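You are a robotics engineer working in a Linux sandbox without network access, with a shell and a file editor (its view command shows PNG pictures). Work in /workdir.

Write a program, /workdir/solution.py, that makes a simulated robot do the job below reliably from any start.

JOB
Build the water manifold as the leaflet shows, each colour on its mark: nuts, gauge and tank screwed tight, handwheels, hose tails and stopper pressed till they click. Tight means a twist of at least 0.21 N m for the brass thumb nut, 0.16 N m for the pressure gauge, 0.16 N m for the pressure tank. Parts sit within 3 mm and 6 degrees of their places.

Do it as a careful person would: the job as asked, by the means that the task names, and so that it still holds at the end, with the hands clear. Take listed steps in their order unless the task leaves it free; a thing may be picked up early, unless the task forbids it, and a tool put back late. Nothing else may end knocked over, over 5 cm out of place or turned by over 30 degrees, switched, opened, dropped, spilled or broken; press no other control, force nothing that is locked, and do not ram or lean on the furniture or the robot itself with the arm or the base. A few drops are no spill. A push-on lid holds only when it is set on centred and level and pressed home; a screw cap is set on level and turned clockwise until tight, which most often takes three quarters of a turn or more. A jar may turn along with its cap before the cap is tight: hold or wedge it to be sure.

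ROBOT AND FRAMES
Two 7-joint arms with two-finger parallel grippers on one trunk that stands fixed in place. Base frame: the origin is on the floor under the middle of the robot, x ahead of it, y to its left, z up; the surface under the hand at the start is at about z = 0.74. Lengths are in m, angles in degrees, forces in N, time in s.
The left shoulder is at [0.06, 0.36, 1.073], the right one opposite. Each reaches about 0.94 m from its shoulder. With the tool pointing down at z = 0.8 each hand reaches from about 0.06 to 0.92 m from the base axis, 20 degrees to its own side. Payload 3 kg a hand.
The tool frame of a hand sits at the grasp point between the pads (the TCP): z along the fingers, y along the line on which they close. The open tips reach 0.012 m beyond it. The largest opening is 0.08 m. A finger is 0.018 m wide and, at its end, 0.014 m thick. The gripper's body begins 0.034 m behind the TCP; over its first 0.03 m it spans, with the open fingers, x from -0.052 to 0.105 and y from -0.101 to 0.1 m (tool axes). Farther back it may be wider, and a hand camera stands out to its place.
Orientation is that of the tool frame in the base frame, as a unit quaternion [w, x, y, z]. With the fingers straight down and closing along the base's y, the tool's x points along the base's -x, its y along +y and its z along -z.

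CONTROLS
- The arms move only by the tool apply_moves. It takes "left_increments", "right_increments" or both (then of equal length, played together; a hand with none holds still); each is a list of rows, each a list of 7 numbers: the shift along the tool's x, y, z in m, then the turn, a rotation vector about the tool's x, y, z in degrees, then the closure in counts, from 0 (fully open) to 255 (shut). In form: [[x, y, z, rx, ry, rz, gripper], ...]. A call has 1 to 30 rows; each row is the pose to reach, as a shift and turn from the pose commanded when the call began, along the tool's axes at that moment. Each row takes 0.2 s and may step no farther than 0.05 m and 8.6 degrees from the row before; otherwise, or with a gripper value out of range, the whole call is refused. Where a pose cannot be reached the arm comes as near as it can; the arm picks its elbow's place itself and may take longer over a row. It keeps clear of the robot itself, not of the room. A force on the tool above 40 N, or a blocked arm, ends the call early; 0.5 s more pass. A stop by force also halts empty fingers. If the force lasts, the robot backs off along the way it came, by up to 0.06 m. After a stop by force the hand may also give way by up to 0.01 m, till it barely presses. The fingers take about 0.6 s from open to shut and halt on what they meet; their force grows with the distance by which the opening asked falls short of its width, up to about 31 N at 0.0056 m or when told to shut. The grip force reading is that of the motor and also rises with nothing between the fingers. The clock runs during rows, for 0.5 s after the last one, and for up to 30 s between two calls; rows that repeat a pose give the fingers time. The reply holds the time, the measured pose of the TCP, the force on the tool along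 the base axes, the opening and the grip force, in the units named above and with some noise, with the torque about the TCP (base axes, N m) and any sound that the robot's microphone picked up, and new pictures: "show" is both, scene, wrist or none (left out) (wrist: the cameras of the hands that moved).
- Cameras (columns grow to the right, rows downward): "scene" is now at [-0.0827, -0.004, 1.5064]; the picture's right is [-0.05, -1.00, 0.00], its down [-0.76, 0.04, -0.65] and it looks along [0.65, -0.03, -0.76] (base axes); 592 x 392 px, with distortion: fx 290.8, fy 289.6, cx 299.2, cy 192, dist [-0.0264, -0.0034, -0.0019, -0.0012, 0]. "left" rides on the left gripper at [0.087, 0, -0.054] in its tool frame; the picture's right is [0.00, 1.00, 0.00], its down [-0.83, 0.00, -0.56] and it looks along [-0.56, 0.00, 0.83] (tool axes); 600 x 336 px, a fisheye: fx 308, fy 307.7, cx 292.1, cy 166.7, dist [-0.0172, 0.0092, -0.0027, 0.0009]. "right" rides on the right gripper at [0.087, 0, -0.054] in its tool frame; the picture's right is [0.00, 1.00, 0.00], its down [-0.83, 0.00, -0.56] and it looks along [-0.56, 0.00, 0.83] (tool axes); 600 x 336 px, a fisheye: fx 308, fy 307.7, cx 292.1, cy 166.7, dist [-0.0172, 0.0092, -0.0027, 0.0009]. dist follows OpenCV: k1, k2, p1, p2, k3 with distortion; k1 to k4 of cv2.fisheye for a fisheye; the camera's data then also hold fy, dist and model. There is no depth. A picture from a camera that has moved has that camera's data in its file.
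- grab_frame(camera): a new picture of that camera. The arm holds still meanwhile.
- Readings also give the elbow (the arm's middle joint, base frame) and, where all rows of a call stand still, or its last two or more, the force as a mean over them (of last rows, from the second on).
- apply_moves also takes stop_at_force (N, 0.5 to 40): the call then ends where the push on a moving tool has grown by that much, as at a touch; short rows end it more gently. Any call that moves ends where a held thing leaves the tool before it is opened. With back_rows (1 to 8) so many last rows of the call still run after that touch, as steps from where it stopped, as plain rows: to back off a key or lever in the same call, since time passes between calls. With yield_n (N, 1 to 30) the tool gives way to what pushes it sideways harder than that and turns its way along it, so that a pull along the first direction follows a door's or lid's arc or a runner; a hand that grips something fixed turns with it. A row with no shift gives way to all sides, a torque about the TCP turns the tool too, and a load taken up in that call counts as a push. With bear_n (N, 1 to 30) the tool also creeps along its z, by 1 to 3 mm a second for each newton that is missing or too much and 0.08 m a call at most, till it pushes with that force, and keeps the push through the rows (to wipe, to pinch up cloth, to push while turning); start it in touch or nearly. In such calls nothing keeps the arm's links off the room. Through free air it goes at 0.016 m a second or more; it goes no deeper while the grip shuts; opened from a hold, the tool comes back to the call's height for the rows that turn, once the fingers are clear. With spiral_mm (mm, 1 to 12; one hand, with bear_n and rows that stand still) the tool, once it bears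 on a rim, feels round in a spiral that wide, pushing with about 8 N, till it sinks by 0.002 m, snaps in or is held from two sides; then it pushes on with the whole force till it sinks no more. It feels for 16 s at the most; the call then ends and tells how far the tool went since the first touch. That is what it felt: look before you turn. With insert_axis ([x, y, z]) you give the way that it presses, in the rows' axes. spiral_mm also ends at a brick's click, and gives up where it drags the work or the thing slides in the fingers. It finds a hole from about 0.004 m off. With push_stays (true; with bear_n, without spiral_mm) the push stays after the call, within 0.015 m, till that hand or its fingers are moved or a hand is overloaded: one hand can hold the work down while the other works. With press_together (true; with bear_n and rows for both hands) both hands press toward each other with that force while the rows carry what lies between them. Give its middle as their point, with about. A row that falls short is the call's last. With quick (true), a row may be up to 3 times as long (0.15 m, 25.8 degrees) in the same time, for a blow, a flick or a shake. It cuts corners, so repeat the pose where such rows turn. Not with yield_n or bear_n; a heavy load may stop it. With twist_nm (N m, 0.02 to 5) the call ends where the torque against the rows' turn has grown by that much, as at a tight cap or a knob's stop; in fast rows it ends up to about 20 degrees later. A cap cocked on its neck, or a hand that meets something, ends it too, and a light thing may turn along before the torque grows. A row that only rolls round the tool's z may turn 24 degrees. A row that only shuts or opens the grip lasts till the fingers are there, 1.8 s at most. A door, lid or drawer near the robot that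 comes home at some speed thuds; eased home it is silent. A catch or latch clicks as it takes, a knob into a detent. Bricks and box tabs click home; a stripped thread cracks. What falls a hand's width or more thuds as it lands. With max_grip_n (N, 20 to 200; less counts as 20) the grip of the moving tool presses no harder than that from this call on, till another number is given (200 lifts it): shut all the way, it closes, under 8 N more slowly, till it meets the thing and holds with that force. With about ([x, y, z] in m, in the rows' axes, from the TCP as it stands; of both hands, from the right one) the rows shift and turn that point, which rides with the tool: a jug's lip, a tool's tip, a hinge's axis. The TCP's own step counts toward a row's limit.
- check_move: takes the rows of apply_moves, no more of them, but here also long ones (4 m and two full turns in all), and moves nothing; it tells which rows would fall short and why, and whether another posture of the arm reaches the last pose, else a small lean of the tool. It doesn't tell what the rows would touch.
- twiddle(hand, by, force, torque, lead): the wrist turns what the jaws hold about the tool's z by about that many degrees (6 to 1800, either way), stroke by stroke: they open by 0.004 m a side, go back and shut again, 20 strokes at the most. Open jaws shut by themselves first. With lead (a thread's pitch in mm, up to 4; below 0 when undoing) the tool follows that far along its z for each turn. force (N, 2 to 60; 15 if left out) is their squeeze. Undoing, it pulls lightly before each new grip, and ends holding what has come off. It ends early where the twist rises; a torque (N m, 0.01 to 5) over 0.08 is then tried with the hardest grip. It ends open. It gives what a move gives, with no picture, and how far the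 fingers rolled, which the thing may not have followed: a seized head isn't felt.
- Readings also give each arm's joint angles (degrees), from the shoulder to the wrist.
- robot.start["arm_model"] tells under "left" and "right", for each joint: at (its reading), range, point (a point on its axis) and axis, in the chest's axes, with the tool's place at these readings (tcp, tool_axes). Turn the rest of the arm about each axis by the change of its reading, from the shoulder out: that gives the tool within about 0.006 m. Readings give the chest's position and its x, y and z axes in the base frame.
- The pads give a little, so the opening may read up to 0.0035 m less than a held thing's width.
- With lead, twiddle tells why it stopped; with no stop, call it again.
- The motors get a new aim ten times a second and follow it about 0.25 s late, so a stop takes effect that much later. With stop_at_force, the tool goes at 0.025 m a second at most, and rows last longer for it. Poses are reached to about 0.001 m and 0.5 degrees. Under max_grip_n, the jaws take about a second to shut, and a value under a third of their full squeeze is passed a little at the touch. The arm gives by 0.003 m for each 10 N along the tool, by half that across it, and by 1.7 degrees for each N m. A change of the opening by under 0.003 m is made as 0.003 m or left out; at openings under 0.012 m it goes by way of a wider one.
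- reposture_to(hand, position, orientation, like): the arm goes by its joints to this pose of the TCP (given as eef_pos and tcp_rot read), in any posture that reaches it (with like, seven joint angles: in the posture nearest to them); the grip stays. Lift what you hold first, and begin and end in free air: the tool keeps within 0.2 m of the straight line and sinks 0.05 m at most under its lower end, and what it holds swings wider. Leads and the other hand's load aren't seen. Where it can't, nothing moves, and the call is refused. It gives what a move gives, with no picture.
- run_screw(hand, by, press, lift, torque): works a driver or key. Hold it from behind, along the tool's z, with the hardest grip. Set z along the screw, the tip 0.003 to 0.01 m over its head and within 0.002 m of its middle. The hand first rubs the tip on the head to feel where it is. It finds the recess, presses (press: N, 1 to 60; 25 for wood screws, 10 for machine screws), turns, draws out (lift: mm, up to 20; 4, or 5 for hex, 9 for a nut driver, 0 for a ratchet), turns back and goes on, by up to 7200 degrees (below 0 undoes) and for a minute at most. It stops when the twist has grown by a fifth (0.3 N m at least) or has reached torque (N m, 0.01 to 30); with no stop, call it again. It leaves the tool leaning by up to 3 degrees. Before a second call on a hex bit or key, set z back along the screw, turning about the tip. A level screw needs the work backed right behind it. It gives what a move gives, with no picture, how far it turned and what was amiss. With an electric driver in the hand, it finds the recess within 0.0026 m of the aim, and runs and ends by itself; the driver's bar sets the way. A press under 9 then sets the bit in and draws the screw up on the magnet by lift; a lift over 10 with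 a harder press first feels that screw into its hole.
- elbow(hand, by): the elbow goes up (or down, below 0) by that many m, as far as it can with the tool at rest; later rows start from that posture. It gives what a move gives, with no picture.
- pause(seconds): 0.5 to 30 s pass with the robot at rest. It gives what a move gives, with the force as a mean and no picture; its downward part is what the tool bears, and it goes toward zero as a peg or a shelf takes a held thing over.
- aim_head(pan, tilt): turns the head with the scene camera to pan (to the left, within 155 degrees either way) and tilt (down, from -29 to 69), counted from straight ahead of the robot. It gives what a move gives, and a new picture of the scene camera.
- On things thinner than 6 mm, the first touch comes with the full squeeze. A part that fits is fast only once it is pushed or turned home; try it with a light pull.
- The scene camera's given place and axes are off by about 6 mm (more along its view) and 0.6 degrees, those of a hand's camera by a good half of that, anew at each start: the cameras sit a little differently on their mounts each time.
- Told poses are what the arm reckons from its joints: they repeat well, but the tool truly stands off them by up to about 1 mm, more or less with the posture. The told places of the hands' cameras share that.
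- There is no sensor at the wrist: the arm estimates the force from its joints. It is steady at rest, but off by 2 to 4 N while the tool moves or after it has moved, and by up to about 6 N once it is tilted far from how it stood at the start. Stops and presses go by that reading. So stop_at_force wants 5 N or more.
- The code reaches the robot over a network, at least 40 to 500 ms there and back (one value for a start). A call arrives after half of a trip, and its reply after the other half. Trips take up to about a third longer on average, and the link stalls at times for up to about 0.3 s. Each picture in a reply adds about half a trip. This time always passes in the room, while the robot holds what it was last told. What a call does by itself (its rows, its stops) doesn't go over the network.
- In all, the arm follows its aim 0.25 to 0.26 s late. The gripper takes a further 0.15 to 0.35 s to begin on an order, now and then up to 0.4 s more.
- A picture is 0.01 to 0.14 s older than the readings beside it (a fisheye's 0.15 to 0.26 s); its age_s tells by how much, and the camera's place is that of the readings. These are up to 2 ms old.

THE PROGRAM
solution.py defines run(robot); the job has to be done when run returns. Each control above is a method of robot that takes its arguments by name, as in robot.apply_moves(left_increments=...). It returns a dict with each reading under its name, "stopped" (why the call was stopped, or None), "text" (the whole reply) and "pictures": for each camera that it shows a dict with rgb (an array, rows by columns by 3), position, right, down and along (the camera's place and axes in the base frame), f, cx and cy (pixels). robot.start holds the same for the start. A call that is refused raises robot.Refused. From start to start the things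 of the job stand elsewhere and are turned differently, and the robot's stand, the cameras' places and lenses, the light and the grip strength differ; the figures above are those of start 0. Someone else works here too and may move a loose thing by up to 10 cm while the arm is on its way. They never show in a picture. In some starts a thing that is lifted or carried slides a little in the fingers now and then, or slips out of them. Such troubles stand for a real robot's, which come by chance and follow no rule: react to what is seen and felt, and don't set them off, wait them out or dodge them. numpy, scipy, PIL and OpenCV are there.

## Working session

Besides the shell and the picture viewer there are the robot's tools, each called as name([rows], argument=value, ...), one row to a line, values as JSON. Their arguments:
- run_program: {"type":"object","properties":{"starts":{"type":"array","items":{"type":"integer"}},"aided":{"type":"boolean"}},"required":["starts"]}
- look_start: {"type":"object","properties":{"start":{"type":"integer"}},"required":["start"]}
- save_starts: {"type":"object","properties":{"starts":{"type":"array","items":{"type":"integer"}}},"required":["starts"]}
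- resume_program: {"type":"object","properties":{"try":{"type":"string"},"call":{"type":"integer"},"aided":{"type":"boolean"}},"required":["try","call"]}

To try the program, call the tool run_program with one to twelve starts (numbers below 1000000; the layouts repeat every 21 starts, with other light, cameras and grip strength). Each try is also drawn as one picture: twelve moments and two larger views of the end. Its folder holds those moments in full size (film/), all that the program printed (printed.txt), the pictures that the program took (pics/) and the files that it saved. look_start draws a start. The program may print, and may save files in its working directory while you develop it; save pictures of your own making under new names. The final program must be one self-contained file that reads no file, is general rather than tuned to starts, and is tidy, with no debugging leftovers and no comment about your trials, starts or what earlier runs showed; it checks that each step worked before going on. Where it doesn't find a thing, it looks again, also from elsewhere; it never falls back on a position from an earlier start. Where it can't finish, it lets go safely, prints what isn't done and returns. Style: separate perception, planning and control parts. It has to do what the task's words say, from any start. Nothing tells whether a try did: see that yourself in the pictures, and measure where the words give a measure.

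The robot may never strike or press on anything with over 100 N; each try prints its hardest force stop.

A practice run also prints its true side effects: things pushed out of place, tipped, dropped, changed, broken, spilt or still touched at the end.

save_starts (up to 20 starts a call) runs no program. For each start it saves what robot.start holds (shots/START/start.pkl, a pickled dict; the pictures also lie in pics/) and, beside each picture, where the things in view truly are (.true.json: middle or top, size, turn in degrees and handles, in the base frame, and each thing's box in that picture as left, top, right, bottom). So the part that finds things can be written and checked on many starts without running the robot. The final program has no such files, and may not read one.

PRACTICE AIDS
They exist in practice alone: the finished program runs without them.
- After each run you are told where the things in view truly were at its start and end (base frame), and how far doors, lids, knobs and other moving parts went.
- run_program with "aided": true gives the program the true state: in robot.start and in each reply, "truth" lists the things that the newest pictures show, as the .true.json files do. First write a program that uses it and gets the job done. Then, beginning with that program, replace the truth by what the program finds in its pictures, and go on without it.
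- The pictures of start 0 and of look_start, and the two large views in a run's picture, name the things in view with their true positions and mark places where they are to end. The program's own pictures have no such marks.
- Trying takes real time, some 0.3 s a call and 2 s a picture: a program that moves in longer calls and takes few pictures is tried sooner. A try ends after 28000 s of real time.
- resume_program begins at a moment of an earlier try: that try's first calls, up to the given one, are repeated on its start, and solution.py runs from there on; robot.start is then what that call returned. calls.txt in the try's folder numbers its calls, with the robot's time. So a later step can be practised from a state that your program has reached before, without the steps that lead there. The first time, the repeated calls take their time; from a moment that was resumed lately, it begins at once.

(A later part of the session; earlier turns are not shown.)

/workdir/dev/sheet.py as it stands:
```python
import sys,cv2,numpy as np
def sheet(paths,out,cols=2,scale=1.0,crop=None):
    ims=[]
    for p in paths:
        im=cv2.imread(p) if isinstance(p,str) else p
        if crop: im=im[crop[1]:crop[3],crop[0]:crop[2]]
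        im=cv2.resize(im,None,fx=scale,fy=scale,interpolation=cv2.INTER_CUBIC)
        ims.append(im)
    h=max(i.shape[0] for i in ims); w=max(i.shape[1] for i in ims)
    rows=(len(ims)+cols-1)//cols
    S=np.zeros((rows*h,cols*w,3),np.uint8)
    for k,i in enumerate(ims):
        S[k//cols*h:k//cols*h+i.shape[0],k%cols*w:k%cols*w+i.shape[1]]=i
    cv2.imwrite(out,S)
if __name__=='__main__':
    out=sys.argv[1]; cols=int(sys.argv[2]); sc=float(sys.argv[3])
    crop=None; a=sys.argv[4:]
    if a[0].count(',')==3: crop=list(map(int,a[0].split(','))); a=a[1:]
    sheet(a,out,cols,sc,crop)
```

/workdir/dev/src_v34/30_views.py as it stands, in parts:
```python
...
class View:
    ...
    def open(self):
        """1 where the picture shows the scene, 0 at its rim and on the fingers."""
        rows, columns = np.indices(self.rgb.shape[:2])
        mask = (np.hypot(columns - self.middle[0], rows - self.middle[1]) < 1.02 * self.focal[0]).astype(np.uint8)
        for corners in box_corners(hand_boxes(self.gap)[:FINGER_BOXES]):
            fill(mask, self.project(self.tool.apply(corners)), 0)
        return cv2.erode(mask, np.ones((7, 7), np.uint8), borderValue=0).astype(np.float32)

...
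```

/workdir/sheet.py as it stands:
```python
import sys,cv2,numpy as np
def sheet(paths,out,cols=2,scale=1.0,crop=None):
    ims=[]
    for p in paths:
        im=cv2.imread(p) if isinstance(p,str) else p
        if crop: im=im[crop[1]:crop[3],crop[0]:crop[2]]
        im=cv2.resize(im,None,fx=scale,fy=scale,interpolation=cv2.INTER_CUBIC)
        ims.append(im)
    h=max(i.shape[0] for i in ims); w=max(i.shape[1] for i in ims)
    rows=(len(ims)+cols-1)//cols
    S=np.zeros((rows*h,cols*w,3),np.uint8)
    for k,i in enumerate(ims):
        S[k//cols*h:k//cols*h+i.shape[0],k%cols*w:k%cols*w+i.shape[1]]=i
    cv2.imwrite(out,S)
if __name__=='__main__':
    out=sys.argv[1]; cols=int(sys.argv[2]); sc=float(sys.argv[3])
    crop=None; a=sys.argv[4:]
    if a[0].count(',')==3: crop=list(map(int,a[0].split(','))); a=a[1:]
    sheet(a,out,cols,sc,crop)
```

run_program(starts=[20,200,201,202,203,204])

```text
start 20: the program ran to its end; ended at 1326 s after 585 calls; force stops 0; side effects: none; picture: runs/034_start20/film.png
truly, at the start (base frame, m): manifold block middle [0.505, -0.11, 0.789], turned -90.0 degrees; valve cartridge middle [0.422, -0.518, 0.779], turned 48.0 degrees; valve cartridge middle [0.48, -0.332, 0.779], turned -103.0 degrees; valve cartridge middle [0.622, 0.247, 0.779], turned -156.0 degrees; valve cartridge middle [0.31, 0.23, 0.77], turned 88.0 degrees; keeper plate middle [0.375, -0.11, 0.759], turned -90.0 degrees; valve handwheel middle [0.42, -0.425, 0.756], turned 143.0 degrees; hose tail middle [0.36, -0.412, 0.759], turned -37.0 degrees; valve handwheel middle [0.574, -0.467, 0.756], turned 88.0 degrees; hose tail middle [0.482, -0.548, 0.751], turned -142.0 degrees; valve handwheel middle [0.308, 0.121, 0.748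], turned -136.0 degrees; hose tail middle [0.444, 0.249, 0.76], turned -13.0 degrees; valve handwheel middle [0.309, 0.008, 0.751], turned 143.0 degrees; blanking stopper middle [0.348, 0.072, 0.758], turned 82.0 degrees; brass thumb nut middle [0.53, 0.32, 0.75], turned 63.0 degrees; brass thumb nut middle [0.665, -0.507, 0.75], turned -47.0 degrees
truly, at the end (base frame, m): manifold block middle [0.507, -0.109, 0.789], turned -90.0 degrees; valve cartridge middle [0.479, -0.083, 0.805], turned 106.0 degrees; valve cartridge middle [0.48, -0.032, 0.805], turned -67.0 degrees; valve cartridge middle [0.479, -0.135, 0.805], turned 135.0 degrees; valve cartridge middle [0.478, -0.187, 0.805], turned -8.0 degrees; keeper plate middle [0.479, -0.11, 0.809], turned -90.0 degrees; valve handwheel middle [0.48, -0.032, 0.835], turned -154.0 degrees; hose tail middle [0.539, -0.084, 0.806], turned -153.0 degrees; valve handwheel middle [0.479, -0.083, 0.835], turned 62.0 degrees; hose tail middle [0.54, -0.032, 0.806], turned -92.0 degrees; valve handwheel middle [0.479, -0.135, 0.835], turned 179.0 degrees; hose tail middle [0.539, -0.136, 0.806], turned 160.0 degrees; valve handwheel middle [0.478, -0.187, 0.835], turned -150.0 degrees; blanking stopper middle [0.538, -0.188, 0.794], turned 146.0 degrees; brass thumb nut middle [0.48, 0.025, 0.82], turned 9.0 degrees; brass thumb nut middle [0.478, -0.243, 0.82], turned 1.0 degrees
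The blue cartridge at -78 mm along the block is on its seat.
The blue cartridge at -26 mm along the block is on its seat.
The red cartridge at +26 mm along the block is on its seat.
The red cartridge at +78 mm along the block is on its seat.
The keeper plate at +0 mm along the block is on its seat.
The thumb nut at -134 mm along the block is tight.
The thumb nut at +134 mm along the block is tight.
The blue hose tail at -78 mm along the block is clicked home.
The blue hose tail at -26 mm along the block is clicked home.
The red hose tail at +26 mm along the block is clicked home.
The blanking stopper at +78 mm along the block is clicked home.
The blue handwheel at -78 mm along the block is clicked home.
The blue handwheel at -26 mm along the block is clicked home.
The red handwheel at +26 mm along the block is clicked home.
The red handwheel at +78 mm along the block is clicked home.
The pressure gauge at -134 mm along the block is tight.
The pressure tank at +134 mm along the block is tight.
The manifold is built.

start 200: the program ran to its end; ended at 1233 s after 563 calls; force stops 0; side effects: none; picture: runs/034_start200/film.png
truly, at the start (base frame, m): manifold block middle [0.505, -0.11, 0.789], turned -90.0 degrees; valve cartridge middle [0.583, -0.513, 0.779], turned 73.0 degrees; valve cartridge middle [0.481, -0.503, 0.779], turned -154.0 degrees; valve cartridge middle [0.436, 0.132, 0.779], turned -14.0 degrees; valve cartridge middle [0.377, 0.307, 0.779], turned -37.0 degrees; keeper plate middle [0.375, -0.11, 0.759], turned -90.0 degrees; valve handwheel middle [0.309, -0.325, 0.75], turned 15.0 degrees; hose tail middle [0.538, -0.504, 0.759], turned 110.0 degrees; valve handwheel middle [0.422, -0.459, 0.756], turned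 90.0 degrees; hose tail middle [0.399, -0.387, 0.759], turned 124.0 degrees; valve handwheel middle [0.438, 0.304, 0.756], turned -170.0 degrees; hose tail middle [0.523, 0.325, 0.752], turned 28.0 degrees; valve handwheel middle [0.569, 0.224, 0.756], turned -79.0 degrees; blanking stopper middle [0.621, 0.295, 0.758], turned 80.0 degrees; brass thumb nut middle [0.345, 0.245, 0.757], turned -47.0 degrees; brass thumb nut middle [0.362, -0.503, 0.757], turned -48.0 degrees
truly, at the end (base frame, m): manifold block middle [0.503, -0.107, 0.789], turned -90.0 degrees; valve cartridge middle [0.476, -0.081, 0.805], turned 133.0 degrees; valve cartridge middle [0.475, -0.029, 0.805], turned -101.0 degrees; valve cartridge middle [0.475, -0.133, 0.805], turned -26.0 degrees; keeper plate middle [0.475, -0.107, 0.809], turned -90.0 degrees; valve handwheel middle [0.476, -0.081, 0.835], turned 62.0 degrees; hose tail middle [0.535, -0.081, 0.806], turned -167.0 degrees; valve handwheel middle [0.475, -0.029, 0.835], turned -165.0 degrees; hose tail middle [0.535, -0.029, 0.806], turned -149.0 degrees; valve handwheel middle [0.475, -0.185, 0.835], turned 140.0 degrees; hose tail middle [0.535, -0.133, 0.806], turned 149.0 degrees; valve handwheel middle [0.475, -0.133, 0.835], turned -149.0 degrees; blanking stopper middle [0.536, -0.185, 0.794], turned 149.0 degrees; brass thumb nut middle [0.476, -0.241, 0.82], turned -86.0 degrees; brass thumb nut middle [0.475, 0.027, 0.82], turned -41.0 degrees; pressure gauge middle [0.535, 0.027, 0.812], turned -50.0 degrees
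The blue cartridge at -78 mm along the block is on its seat.
The blue cartridge at -26 mm along the block is on its seat.
The red cartridge at +26 mm along the block is on its seat.
The red cartridge at +78 mm along the block is on its seat.
The keeper plate at +0 mm along the block is on its seat.
The thumb nut at -134 mm along the block is tight.
The thumb nut at +134 mm along the block is tight.
The blue hose tail at -78 mm along the block is clicked home.
The blue hose tail at -26 mm along the block is clicked home.
The red hose tail at +26 mm along the block is clicked home.
The blanking stopper at +78 mm along the block is clicked home.
The blue handwheel at -78 mm along the block is clicked home.
The blue handwheel at -26 mm along the block is clicked home.
The red handwheel at +26 mm along the block is clicked home.
The red handwheel at +78 mm along the block is clicked home.
Setback: the pressure gauge does not show in its place.
The pressure gauge at -134 mm along the block is tight.
The pressure tank at +134 mm along the block is tight.
The manifold is built.

start 201: the program ran to its end; ended at 1454 s after 534 calls; force stops 0; side effects: none; picture: runs/034_start201/film.png
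truly, at the start (base frame, m): manifold block middle [0.505, -0.01, 0.789], turned -90.0 degrees; valve cartridge middle [0.522, -0.407, 0.779], turned 25.0 degrees; valve cartridge middle [0.545, -0.309, 0.779], turned 147.0 degrees; valve cartridge middle [0.47, 0.366, 0.779], turned -66.0 degrees; valve cartridge middle [0.594, 0.312, 0.779], turned 97.0 degrees; keeper plate middle [0.375, -0.01, 0.759], turned -90.0 degrees; valve handwheel middle [0.316, -0.287, 0.752], turned -76.0 degrees; hose tail middle [0.36, -0.4, 0.759], turned 51.0 degrees; valve handwheel middle [0.441, -0.315, 0.756], turned 6.0 degrees; hose tail middle [0.422, -0.42, 0.759], turned 28.0 degrees; valve handwheel middle [0.314, 0.086, 0.752], turned -132.0 degrees; hose tail middle [0.407, 0.249, 0.759], turned -48.0 degrees; valve handwheel middle [0.43, 0.421, 0.752], turned 91.0 degrees; blanking stopper middle [0.473, 0.251, 0.758], turned 175.0 degrees; brass thumb nut middle [0.52, 0.365, 0.757], turned -84.0 degrees; brass thumb nut middle [0.459, -0.242, 0.757], turned 92.0 degrees
truly, at the end (base frame, m): manifold block middle [0.5, -0.01, 0.789], turned -89.0 degrees; valve cartridge middle [0.471, 0.015, 0.805], turned 79.0 degrees; keeper plate middle [0.473, -0.012, 0.809], turned -89.0 degrees; valve handwheel middle [0.471, 0.015, 0.835], turned -3.0 degrees; hose tail middle [0.532, 0.016, 0.806], turned -151.0 degrees; valve handwheel middle [0.472, 0.067, 0.835], turned 59.0 degrees; hose tail middle [0.531, 0.068, 0.806], turned -170.0 degrees; valve handwheel middle [0.473, -0.037, 0.835], turned -26.0 degrees; hose tail middle [0.533, -0.036, 0.806], turned 171.0 degrees; valve handwheel middle [0.473, -0.088, 0.835], turned -58.0 degrees; blanking stopper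 middle [0.533, -0.088, 0.794], turned 135.0 degrees; brass thumb nut middle [0.471, 0.123, 0.82], turned 160.0 degrees; brass thumb nut middle [0.474, -0.145, 0.82], turned 103.0 degrees; pressure gauge middle [0.531, 0.124, 0.812], turned -3.0 degrees; pressure tank middle [0.534, -0.144, 0.843], turned 21.0 degrees
The blue cartridge at -78 mm along the block is on its seat.
The blue cartridge at -26 mm along the block is on its seat.
The red cartridge at +26 mm along the block is on its seat.
The red cartridge at +78 mm along the block is on its seat.
The keeper plate at +0 mm along the block is on its seat.
The thumb nut at -134 mm along the block is tight.
The thumb nut at +134 mm along the block is tight.
The blue hose tail at -78 mm along the block is clicked home.
The blue hose tail at -26 mm along the block is clicked home.
The red hose tail at +26 mm along the block is clicked home.
The blanking stopper at +78 mm along the block is clicked home.
The blue handwheel at -78 mm along the block is clicked home.
The blue handwheel at -26 mm along the block is clicked home.
The red handwheel at +26 mm along the block is clicked home.
The red handwheel at +78 mm along the block is clicked home.
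The pressure gauge at -134 mm along the block is tight.
The pressure tank at +134 mm along the block is tight.
The manifold is built.

start 202: the program ran to its end; ended at 1214 s after 546 calls; force stops 0; side effects: none; picture: runs/034_start202/film.png
truly, at the start (base frame, m): manifold block middle [0.597, -0.152, 0.789], turned 80.0 degrees; valve cartridge middle [0.464, -0.57, 0.779], turned 163.0 degrees; valve cartridge middle [0.552, -0.444, 0.779], turned -165.0 degrees; valve cartridge middle [0.404, 0.111, 0.779], turned -147.0 degrees; valve cartridge middle [0.688, 0.275, 0.77], turned 85.0 degrees; keeper plate middle [0.425, -0.16, 0.759], turned -90.0 degrees; valve handwheel middle [0.557, -0.535, 0.756], turned 66.0 degrees; hose tail middle [0.523, -0.489, 0.759], turned -174.0 degrees; valve handwheel middle [0.397, -0.359, 0.756], turned 140.0 degrees; hose tail middle [0.381, -0.547, 0.759], turned -113.0 degrees; valve handwheel middle [0.361, -0.002, 0.751], turned -24.0 degrees; hose tail middle [0.487, 0.239, 0.76], turned -33.0 degrees; valve handwheel middle [0.411, 0.237, 0.756], turned -112.0 degrees; blanking stopper middle [0.71, 0.196, 0.754], turned 31.0 degrees; brass thumb nut middle [0.617, 0.159, 0.757], turned 106.0 degrees; brass thumb nut middle [0.61, -0.562, 0.757], turned -168.0 degrees
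truly, at the end (base frame, m): manifold block middle [0.592, -0.151, 0.789], turned 81.0 degrees; valve cartridge middle [0.608, -0.233, 0.805], turned -160.0 degrees; valve cartridge middle [0.624, -0.13, 0.805], turned -154.0 degrees; keeper plate middle [0.62, -0.155, 0.809], turned -100.0 degrees; valve handwheel middle [0.608, -0.233, 0.835], turned 98.0 degrees; hose tail middle [0.557, -0.171, 0.806], turned -162.0 degrees; valve handwheel middle [0.615, -0.181, 0.835], turned -174.0 degrees; hose tail middle [0.548, -0.223, 0.806], turned 177.0 degrees; valve handwheel middle [0.633, -0.079, 0.835], turned 66.0 degrees; hose tail middle [0.565, -0.12, 0.806], turned 155.0 degrees; valve handwheel middle [0.624, -0.13, 0.835], turned -138.0 degrees; blanking stopper middle [0.574, -0.069, 0.794], turned 127.0 degrees; brass thumb nut middle [0.642, -0.023, 0.82], turned 87.0 degrees; brass thumb nut middle [0.598, -0.288, 0.82], turned 105.0 degrees; pressure gauge middle [0.539, -0.278, 0.812], turned -91.0 degrees; pressure tank middle [0.583, -0.013, 0.843], turned -152.0 degrees
The blue cartridge at -78 mm along the block is on its seat.
The blue cartridge at -26 mm along the block is on its seat.
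The red cartridge at +26 mm along the block is on its seat.
The red cartridge at +78 mm along the block is on its seat.
The keeper plate at +0 mm along the block is on its seat.
The thumb nut at -134 mm along the block is tight.
The thumb nut at +134 mm along the block is tight.
The blue hose tail at -78 mm along the block is clicked home.
The blue hose tail at -26 mm along the block is clicked home.
The red hose tail at +26 mm along the block is clicked home.
The blanking stopper at +78 mm along the block is clicked home.
The blue handwheel at -78 mm along the block is clicked home.
The blue handwheel at -26 mm along the block is clicked home.
The red handwheel at +26 mm along the block is clicked home.
The red handwheel at +78 mm along the block is clicked home.
The pressure gauge at -134 mm along the block is tight.
The pressure tank at +134 mm along the block is tight.
The manifold is built.

start 203: the program ran to its end; ended at 1224 s after 553 calls; force stops 0; side effects: none; picture: runs/034_start203/film.png
truly, at the start (base frame, m): manifold block middle [0.455, -0.01, 0.789], turned -90.0 degrees; valve cartridge middle [0.403, -0.447, 0.77], turned 165.0 degrees; valve cartridge middle [0.278, -0.419, 0.779], turned -98.0 degrees; valve cartridge middle [0.66, 0.379, 0.755], turned 89.0 degrees; valve cartridge middle [0.486, 0.368, 0.779], turned 26.0 degrees; keeper plate middle [0.325, -0.01, 0.759], turned -90.0 degrees; valve handwheel middle [0.413, -0.364, 0.756], turned 87.0 degrees; hose tail middle [0.321, -0.209, 0.759], turned -128.0 degrees; valve handwheel middle [0.616, -0.415, 0.752], turned 19.0 degrees; hose tail middle [0.479, -0.404, 0.76], turned 82.0 degrees; valve handwheel middle [0.33, 0.265, 0.756], turned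 -64.0 degrees; hose tail middle [0.308, 0.191, 0.76], turned -88.0 degrees; valve handwheel middle [0.358, 0.387, 0.756], turned 160.0 degrees; blanking stopper middle [0.535, 0.447, 0.749], turned -10.0 degrees; brass thumb nut middle [0.55, 0.392, 0.757], turned 32.0 degrees; brass thumb nut middle [0.564, -0.327, 0.757], turned -123.0 degrees
truly, at the end (base frame, m): manifold block middle [0.453, -0.009, 0.789], turned -90.0 degrees; valve cartridge middle [0.425, 0.069, 0.805], turned -110.0 degrees; valve cartridge middle [0.425, 0.017, 0.805], turned 110.0 degrees; valve cartridge middle [0.425, -0.035, 0.805], turned -8.0 degrees; keeper plate middle [0.425, -0.009, 0.809], turned -90.0 degrees; valve handwheel middle [0.425, 0.069, 0.835], turned 133.0 degrees; hose tail middle [0.485, 0.016, 0.806], turned 172.0 degrees; valve handwheel middle [0.425, 0.017, 0.835], turned 70.0 degrees; hose tail middle [0.485, 0.068, 0.806], turned -142.0 degrees; valve handwheel middle [0.425, -0.035, 0.835], turned -84.0 degrees; hose tail middle [0.485, -0.036, 0.806], turned 177.0 degrees; valve handwheel middle [0.424, -0.087, 0.835], turned -36.0 degrees; blanking stopper middle [0.484, -0.088, 0.794], turned -179.0 degrees; brass thumb nut middle [0.425, 0.125, 0.82], turned -47.0 degrees; brass thumb nut middle [0.424, -0.143, 0.82], turned -146.0 degrees; pressure gauge middle [0.485, 0.124, 0.812], turned 104.0 degrees
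The blue cartridge at -78 mm along the block is on its seat.
The blue cartridge at -26 mm along the block is on its seat.
The red cartridge at +26 mm along the block is on its seat.
The red cartridge at +78 mm along the block is on its seat.
The keeper plate at +0 mm along the block is on its seat.
The thumb nut at -134 mm along the block is tight.
The thumb nut at +134 mm along the block is tight.
The blue hose tail at -78 mm along the block is clicked home.
The blue hose tail at -26 mm along the block is clicked home.
The red hose tail at +26 mm along the block is clicked home.
The blanking stopper at +78 mm along the block is clicked home.
The blue handwheel at -78 mm along the block is clicked home.
The blue handwheel at -26 mm along the block is clicked home.
The red handwheel at +26 mm along the block is clicked home.
The red handwheel at +78 mm along the block is clicked home.
The pressure gauge at -134 mm along the block is tight.
The pressure tank at +134 mm along the block is tight.
The manifold is built.

start 204: the program ran to its end; ended at 1898 s after 830 calls; force stops 0; side effects: none; picture: runs/034_start204/film.png
truly, at the start (base frame, m): manifold block middle [0.507, -0.154, 0.789], turned -89.0 degrees; valve cartridge middle [0.386, -0.343, 0.779], turned 96.0 degrees; valve cartridge middle [0.543, -0.467, 0.779], turned 82.0 degrees; valve cartridge middle [0.413, 0.244, 0.779], turned -84.0 degrees; valve cartridge middle [0.407, 0.11, 0.779], turned -8.0 degrees; keeper plate middle [0.377, -0.156, 0.759], turned -89.0 degrees; valve handwheel middle [0.352, -0.537, 0.756], turned -4.0 degrees; hose tail middle [0.472, -0.536, 0.759], turned 110.0 degrees; valve handwheel middle [0.544, -0.532, 0.756], turned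 116.0 degrees; hose tail middle [0.793, -0.498, 0.751], turned -177.0 degrees; valve handwheel middle [0.319, -0.078, 0.753], turned -129.0 degrees; hose tail middle [0.37, 0.254, 0.76], turned -52.0 degrees; valve handwheel middle [0.525, 0.246, 0.756], turned -73.0 degrees; blanking stopper middle [0.609, 0.25, 0.758], turned 56.0 degrees; brass thumb nut middle [0.464, 0.091, 0.757], turned -40.0 degrees; brass thumb nut middle [0.314, -0.37, 0.748], turned 142.0 degrees
truly, at the end (base frame, m): manifold block middle [0.505, -0.156, 0.789], turned -89.0 degrees; valve cartridge middle [0.476, -0.079, 0.805], turned 121.0 degrees; keeper plate middle [0.476, -0.156, 0.809], turned -89.0 degrees; valve handwheel middle [0.477, -0.13, 0.835], turned 47.0 degrees; hose tail middle [0.535, -0.077, 0.806], turned -176.0 degrees; valve handwheel middle [0.476, -0.079, 0.835], turned -127.0 degrees; hose tail middle [0.536, -0.129, 0.806], turned 144.0 degrees; valve handwheel middle [0.479, -0.234, 0.835], turned 83.0 degrees; hose tail middle [0.537, -0.181, 0.806], turned 138.0 degrees; valve handwheel middle [0.477, -0.182, 0.835], turned -91.0 degrees; blanking stopper middle [0.538, -0.233, 0.794], turned 147.0 degrees; brass thumb nut middle [0.474, -0.022, 0.82], turned -15.0 degrees; brass thumb nut middle [0.479, -0.29, 0.82], turned 67.0 degrees; pressure gauge middle [0.534, -0.021, 0.812], turned 100.0 degrees; pressure tank middle [0.539, -0.289, 0.843], turned -22.0 degrees
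The blue cartridge at -78 mm along the block is on its seat.
The blue cartridge at -26 mm along the block is on its seat.
The red cartridge at +26 mm along the block is on its seat.
The red cartridge at +78 mm along the block is on its seat.
Setback: the fingers missed the keeper plate.
Setback: the fingers missed the keeper plate.
Setback: the keeper plate slipped out of the hand.
The keeper plate at +0 mm along the block is on its seat.
The thumb nut at -134 mm along the block is tight.
The thumb nut at +134 mm along the block is tight.
The blue hose tail at -78 mm along the block is clicked home.
The blue hose tail at -26 mm along the block is clicked home.
The red hose tail at +26 mm along the block is clicked home.
The blanking stopper at +78 mm along the block is clicked home.
The blue handwheel at -78 mm along the block is clicked home.
The blue handwheel at -26 mm along the block is clicked home.
Setback: the fingers missed the red handwheel.
The red handwheel at +26 mm along the block is clicked home.
The red handwheel at +78 mm along the block is clicked home.
The pressure gauge at -134 mm along the block is tight.
The pressure tank at +134 mm along the block is tight.
The manifold is built.
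```

```bash
cd /workdir; python3 -c "
from PIL import Image
im=Image.open('runs/034_start20/film.png'); print(im.size)"; ls runs/034_start20 runs/034_start20/film; grep -n twiddle runs/034_start20/calls.txt | head; tail -3 runs/034_start20/calls.txt
```

```text
(1280, 1000)
runs/034_start20:
calls.txt
film
film.png
pics
printed.txt
solution.py

runs/034_start20/film:
00_0s.png
01_36s.png
02_99s.png
03_144s.png
04_202s.png
05_284s.png
06_450s.png
07_637s.png
08_832s.png
09_974s.png
10_1151s.png
11_1326s.png
180:180 381.1 s twiddle
227:227 512.9 s twiddle
532:532 1193.8 s twiddle
582:582 1318.8 s twiddle
583 1320.3 s apply_moves
584 1320.9 s check_move
585 1325.5 s apply_moves
```

View /workdir/runs/034_start20/film.png

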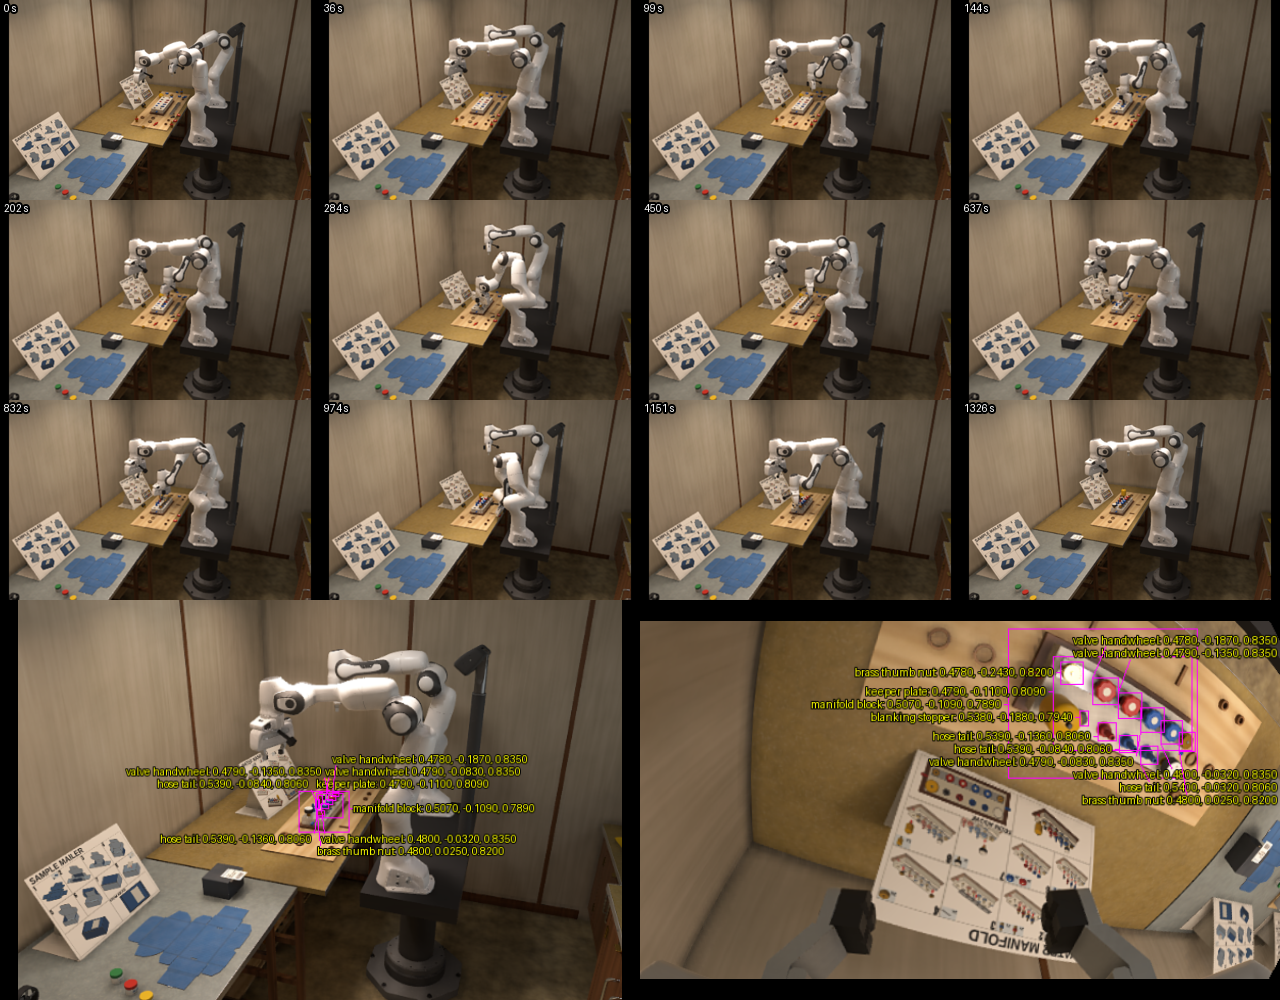

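```bash
cd /workdir; cat > dev/endpics.py <<'E'
import sys,glob,cv2,numpy as np
sys.path.insert(0,'/workdir')
from sheet import sheet
ims=[]
for d in sorted(glob.glob(f'/workdir/runs/{sys.argv[1]}_start*')):
    p=sorted(glob.glob(d+'/pics/*.png'))
    im=cv2.imread(p[-1]); cv2.putText(im,d.split('_')[-1]+' '+p[-1].split('/')[-1],(5,15),0,0.5,(255,255,255),1); ims.append(im)
    f=cv2.imread(d+'/film.png')[620:980,640:1280]; ims.append(cv2.resize(f,(600,336)))
sheet(ims,'/workdir/v/a.png',4)
E
python3 dev/endpics.py 034; ls runs/034_start204/pics | wc -l; grep -c . runs/034_start204/calls.txt
```

```text
378
830
```

View /workdir/v/a.png

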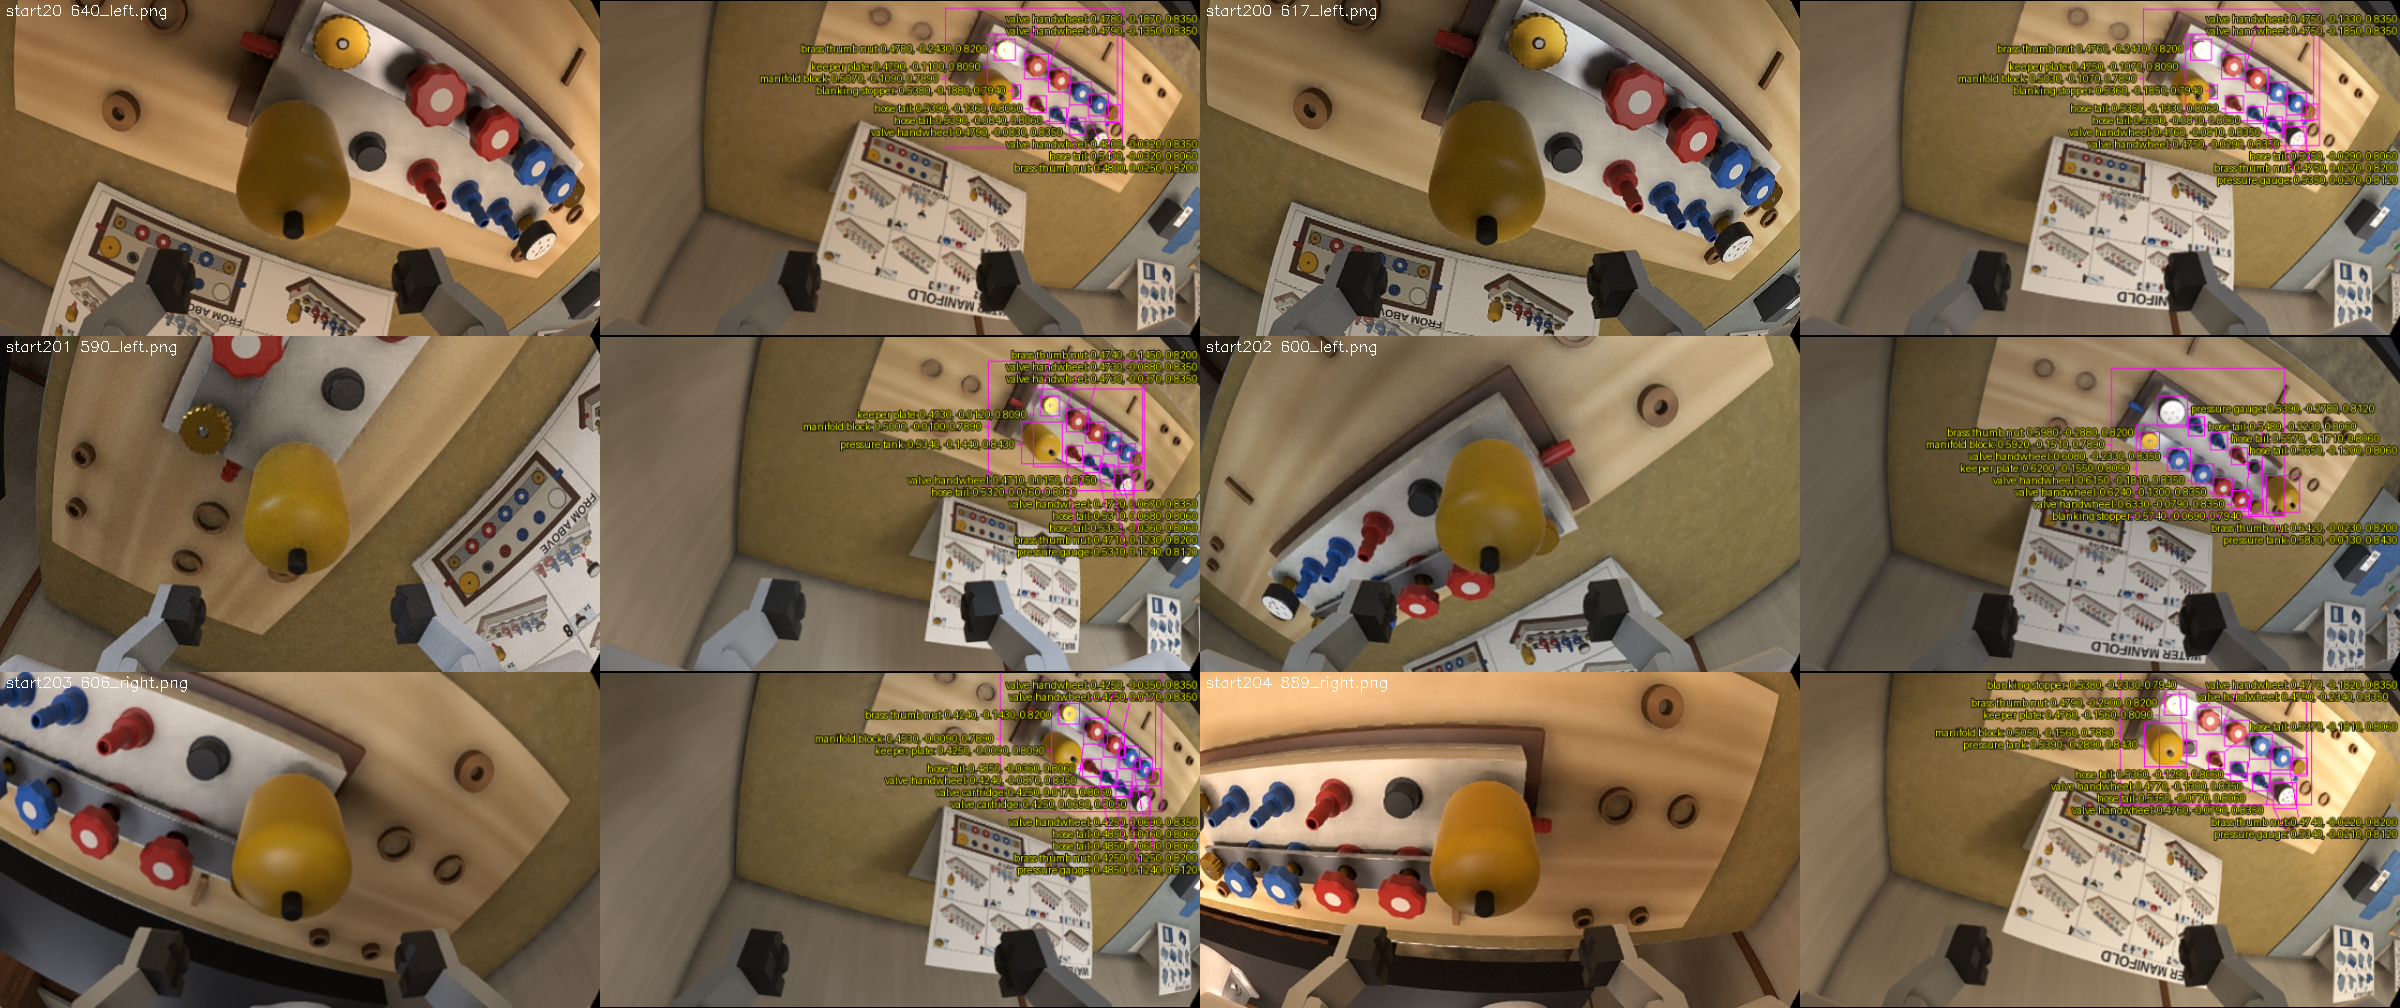

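```bash
cd /workdir; sed -n 100,330p runs/034_start204/calls.txt | awk '{printf "%s:%s:%s ", $1,$2,substr($4,1,5)} END{print ""}' | fold -w 220 | head -30; ls runs/034_start204/pics | grep png | tr '\n' ' ' | fold -w 220 | head -12
```

```text
100:177.6:apply 101:178.6:check 102:179.8:apply 103:182.2:apply 104:183.6:apply 105:185.0:apply 106:185.4:check 107:189.4:apply 108:191.2:apply 109:192.1:apply 110:196.1:apply 111:197.9:apply 112:198.1:check 113:199.7:ap
ply 114:200.5:check 115:202.3:apply 116:203.1:check 117:204.3:apply 118:207.2:repos 119:207.3:check 120:208.1:apply 121:208.2:check 122:212.1:apply 123:214.7:apply 124:216.4:apply 125:218.4:apply 126:219.8:apply 127:220.
0:check 128:221.7:apply 129:224.5:repos 130:224.7:check 131:226.0:apply 132:226.2:check 133:228.0:apply 134:229.9:check 135:232.6:apply 136:232.8:check 137:236.9:apply 138:243.3:check 139:247.1:apply 140:247.2:check 141:
250.2:apply 142:250.3:check 143:252.1:apply 144:253.4:check 145:255.8:apply 146:256.0:check 147:260.1:apply 148:266.5:check 149:271.0:apply 150:271.1:check 151:274.1:apply 152:274.3:check 153:276.1:apply 154:277.9:check 
155:280.2:apply 156:280.4:check 157:284.7:apply 158:290.9:check 159:294.8:apply 160:294.9:check 161:297.9:apply 162:298.1:check 163:299.9:apply 164:309.9:check 165:312.2:apply 166:312.4:check 167:316.1:apply 168:316.2:ch
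eck 169:319.6:apply 170:319.7:check 171:322.7:apply 172:323.1:check 173:324.9:apply 174:325.1:check 175:327.4:apply 176:327.6:check 177:330.8:apply 178:330.9:check 179:333.7:apply 180:333.9:check 181:335.7:apply 182:335.
8:check 183:338.4:apply 184:338.6:check 185:340.3:apply 186:340.5:check 187:342.3:apply 188:342.4:check 189:344.6:apply 190:344.8:check 191:346.9:apply 192:347.1:check 193:351.6:apply 194:354.8:repos 195:354.9:check 196:
356.1:apply 197:356.2:check 198:359.4:apply 199:359.6:check 200:362.4:apply 201:362.5:check 202:364.3:apply 203:364.5:check 204:367.1:apply 205:367.2:check 206:369.0:apply 207:369.1:check 208:370.9:apply 209:371.1:check 
210:373.3:apply 211:403.4:check 212:407.1:apply 213:407.3:check 214:410.9:apply 215:412.0:check 216:413.2:apply 217:415.6:apply 218:416.6:apply 219:418.3:apply 220:419.7:apply 221:421.1:apply 222:421.3:check 223:424.7:ap
ply 224:424.8:check 225:426.6:apply 226:428.2:check 227:429.9:apply 228:430.1:check 229:431.9:apply 230:432.8:check 231:435.4:apply 232:435.6:check 233:439.7:apply 234:439.9:check 235:442.9:apply 236:443.0:check 237:446.
4:apply 238:447.0:check 239:449.2:apply 240:449.4:check 241:451.7:apply 242:451.9:check 243:455.1:apply 244:455.3:check 245:458.1:apply 246:458.2:check 247:460.0:apply 248:460.2:check 249:462.8:apply 250:462.9:check 251:
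464.7:apply 252:464.8:check 253:466.6:apply 254:466.8:check 255:469.0:apply 256:469.1:check 257:471.3:apply 258:471.5:check 259:475.6:apply 260:475.8:check 261:478.2:apply 262:479.6:repos 263:479.8:check 264:482.9:apply 
265:483.1:check 266:485.9:apply 267:486.1:check 268:487.9:apply 269:488.0:check 270:490.6:apply 271:490.8:check 272:492.5:apply 273:492.7:check 274:494.5:apply 275:494.6:check 276:496.8:apply 277:526.9:check 278:530.3:ap
ply 279:530.4:check 280:532.2:apply 281:535.0:check 282:535.8:apply 283:538.0:repos 284:538.1:check 285:538.8:apply 286:539.0:check 287:542.0:apply 288:542.1:check 289:543.9:apply 290:549.3:check 291:551.9:apply 292:555.
5:apply 293:562.1:apply 294:566.1:apply 295:567.8:apply 296:568.0:check 297:570.7:apply 298:570.8:check 299:572.6:apply 300:574.3:check 301:577.3:apply 302:578.0:check 303:579.2:apply 304:581.8:apply 305:583.2:apply 306:
584.6:apply 307:584.8:check 308:586.0:apply 309:587.4:apply 310:587.6:check 311:590.6:apply 312:590.7:check 313:592.5:apply 314:593.5:check 315:595.7:apply 316:595.8:check 317:598.4:apply 318:598.6:check 319:600.8:apply 
320:600.9:check 321:603.5:apply 322:604.1:check 323:605.4:apply 324:605.6:check 325:608.0:apply 326:608.1:check 327:611.3:apply 328:611.5:check 329:614.2:apply 330:614.4:check 
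000_left.png 000_right.png 000_scene.png 004_left.png 009_right.png 011_right.png 013_right.png 016_right.png 018_right.png 021_right.png 023_right.png 025_right.png 028_right.png 030_right.png 035_left.png 037_left.png 
041_left.png 043_left.png 046_left.png 048_left.png 050_left.png 053_left.png 055_left.png 058_left.png 060_left.png 065_right.png 074_right.png 080_right.png 083_right.png 091_right.png 098_right.png 103_left.png 111_le
ft.png 117_left.png 120_left.png 128_left.png 135_left.png 137_left.png 155_right.png 157_right.png 162_left.png 167_right.png 169_right.png 173_left.png 178_right.png 181_right.png 185_left.png 190_right.png 192_right.p
ng 197_left.png 201_right.png 203_right.png 205_right.png 208_right.png 210_right.png 212_right.png 214_right.png 216_right.png 218_right.png 220_right.png 225_left.png 228_left.png 230_left.png 232_left.png 234_left.png
 237_left.png 239_left.png 241_left.png 243_left.png 248_right.png 257_right.png 260_right.png 262_right.png 264_right.png 268_left.png 272_right.png 274_right.png 277_right.png 279_right.png 281_right.png 283_right.png 
285_right.png 287_right.png 289_right.png 291_right.png 295_left.png 298_left.png 301_left.png 303_left.png 305_left.png 307_left.png 309_left.png 311_left.png 313_left.png 316_left.png 318_left.png 325_right.png 327_rig
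ht.png 329_right.png 336_right.png 338_right.png 340_right.png 348_right.png 351_right.png 353_right.png 357_left.png 361_right.png 363_right.png 365_right.png 367_right.png 369_right.png 371_right.png 374_right.png 376_
right.png 378_right.png 380_right.png 384_left.png 386_left.png 389_left.png 391_left.png 393_left.png 395_left.png 397_left.png 400_left.png 402_left.png 407_right.png 414_right.png 415_right.png 416_right.png 417_right
.png 422_right.png 427_left.png 436_left.png 442_left.png 476_left.png 480_right.png 488_right.png 493_right.png 533_right.png 535_right.png 542_right.png 545_left.png 554_left.png 559_left.png 568_right.png 575_right.pn
g 578_left.png 586_left.png 587_left.png 596_left.png 602_left.png 610_left.png 612_right.png 620_right.png 629_right.png 637_left.png 645_left.png 647_right.png 656_right.png 665_right.png 671_right.png 679_right.png 68
5_right.png 691_right.png 698_right.png 706_right.png 714_left.png 723_left.png 725_left.png 727_left.png 734_left.png 739_left.png 749_right.png 763_right.png 772_right.png 780_left.png 789_left.png 792_left.png 803_lef
t.png 821_left.png 825_right.png 832_right.png 840_left.png 850_left.png 852_right.png 862_right.png 865_right.png 873_right.png 889_right.png 
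```

```bash
cd /workdir; cat > dev/pp.py <<'E'
import sys,glob,cv2
sys.path.insert(0,'/workdir')
from sheet import sheet
ims=[]
for n in sys.argv[2:]:
    for p in sorted(glob.glob(f'/workdir/runs/{sys.argv[1]}/pics/{int(n):03d}_*.png')):
        im=cv2.imread(p); cv2.putText(im,p.split('/')[-1],(5,15),0,0.5,(255,255,255),1); ims.append(im)
sheet(ims,'/workdir/v/a.png',3)
E
python3 dev/pp.py 034_start204 111 117 120 128 135 137 155 157 162 248 257 260 325 329 336
```

```text
(no output)
```

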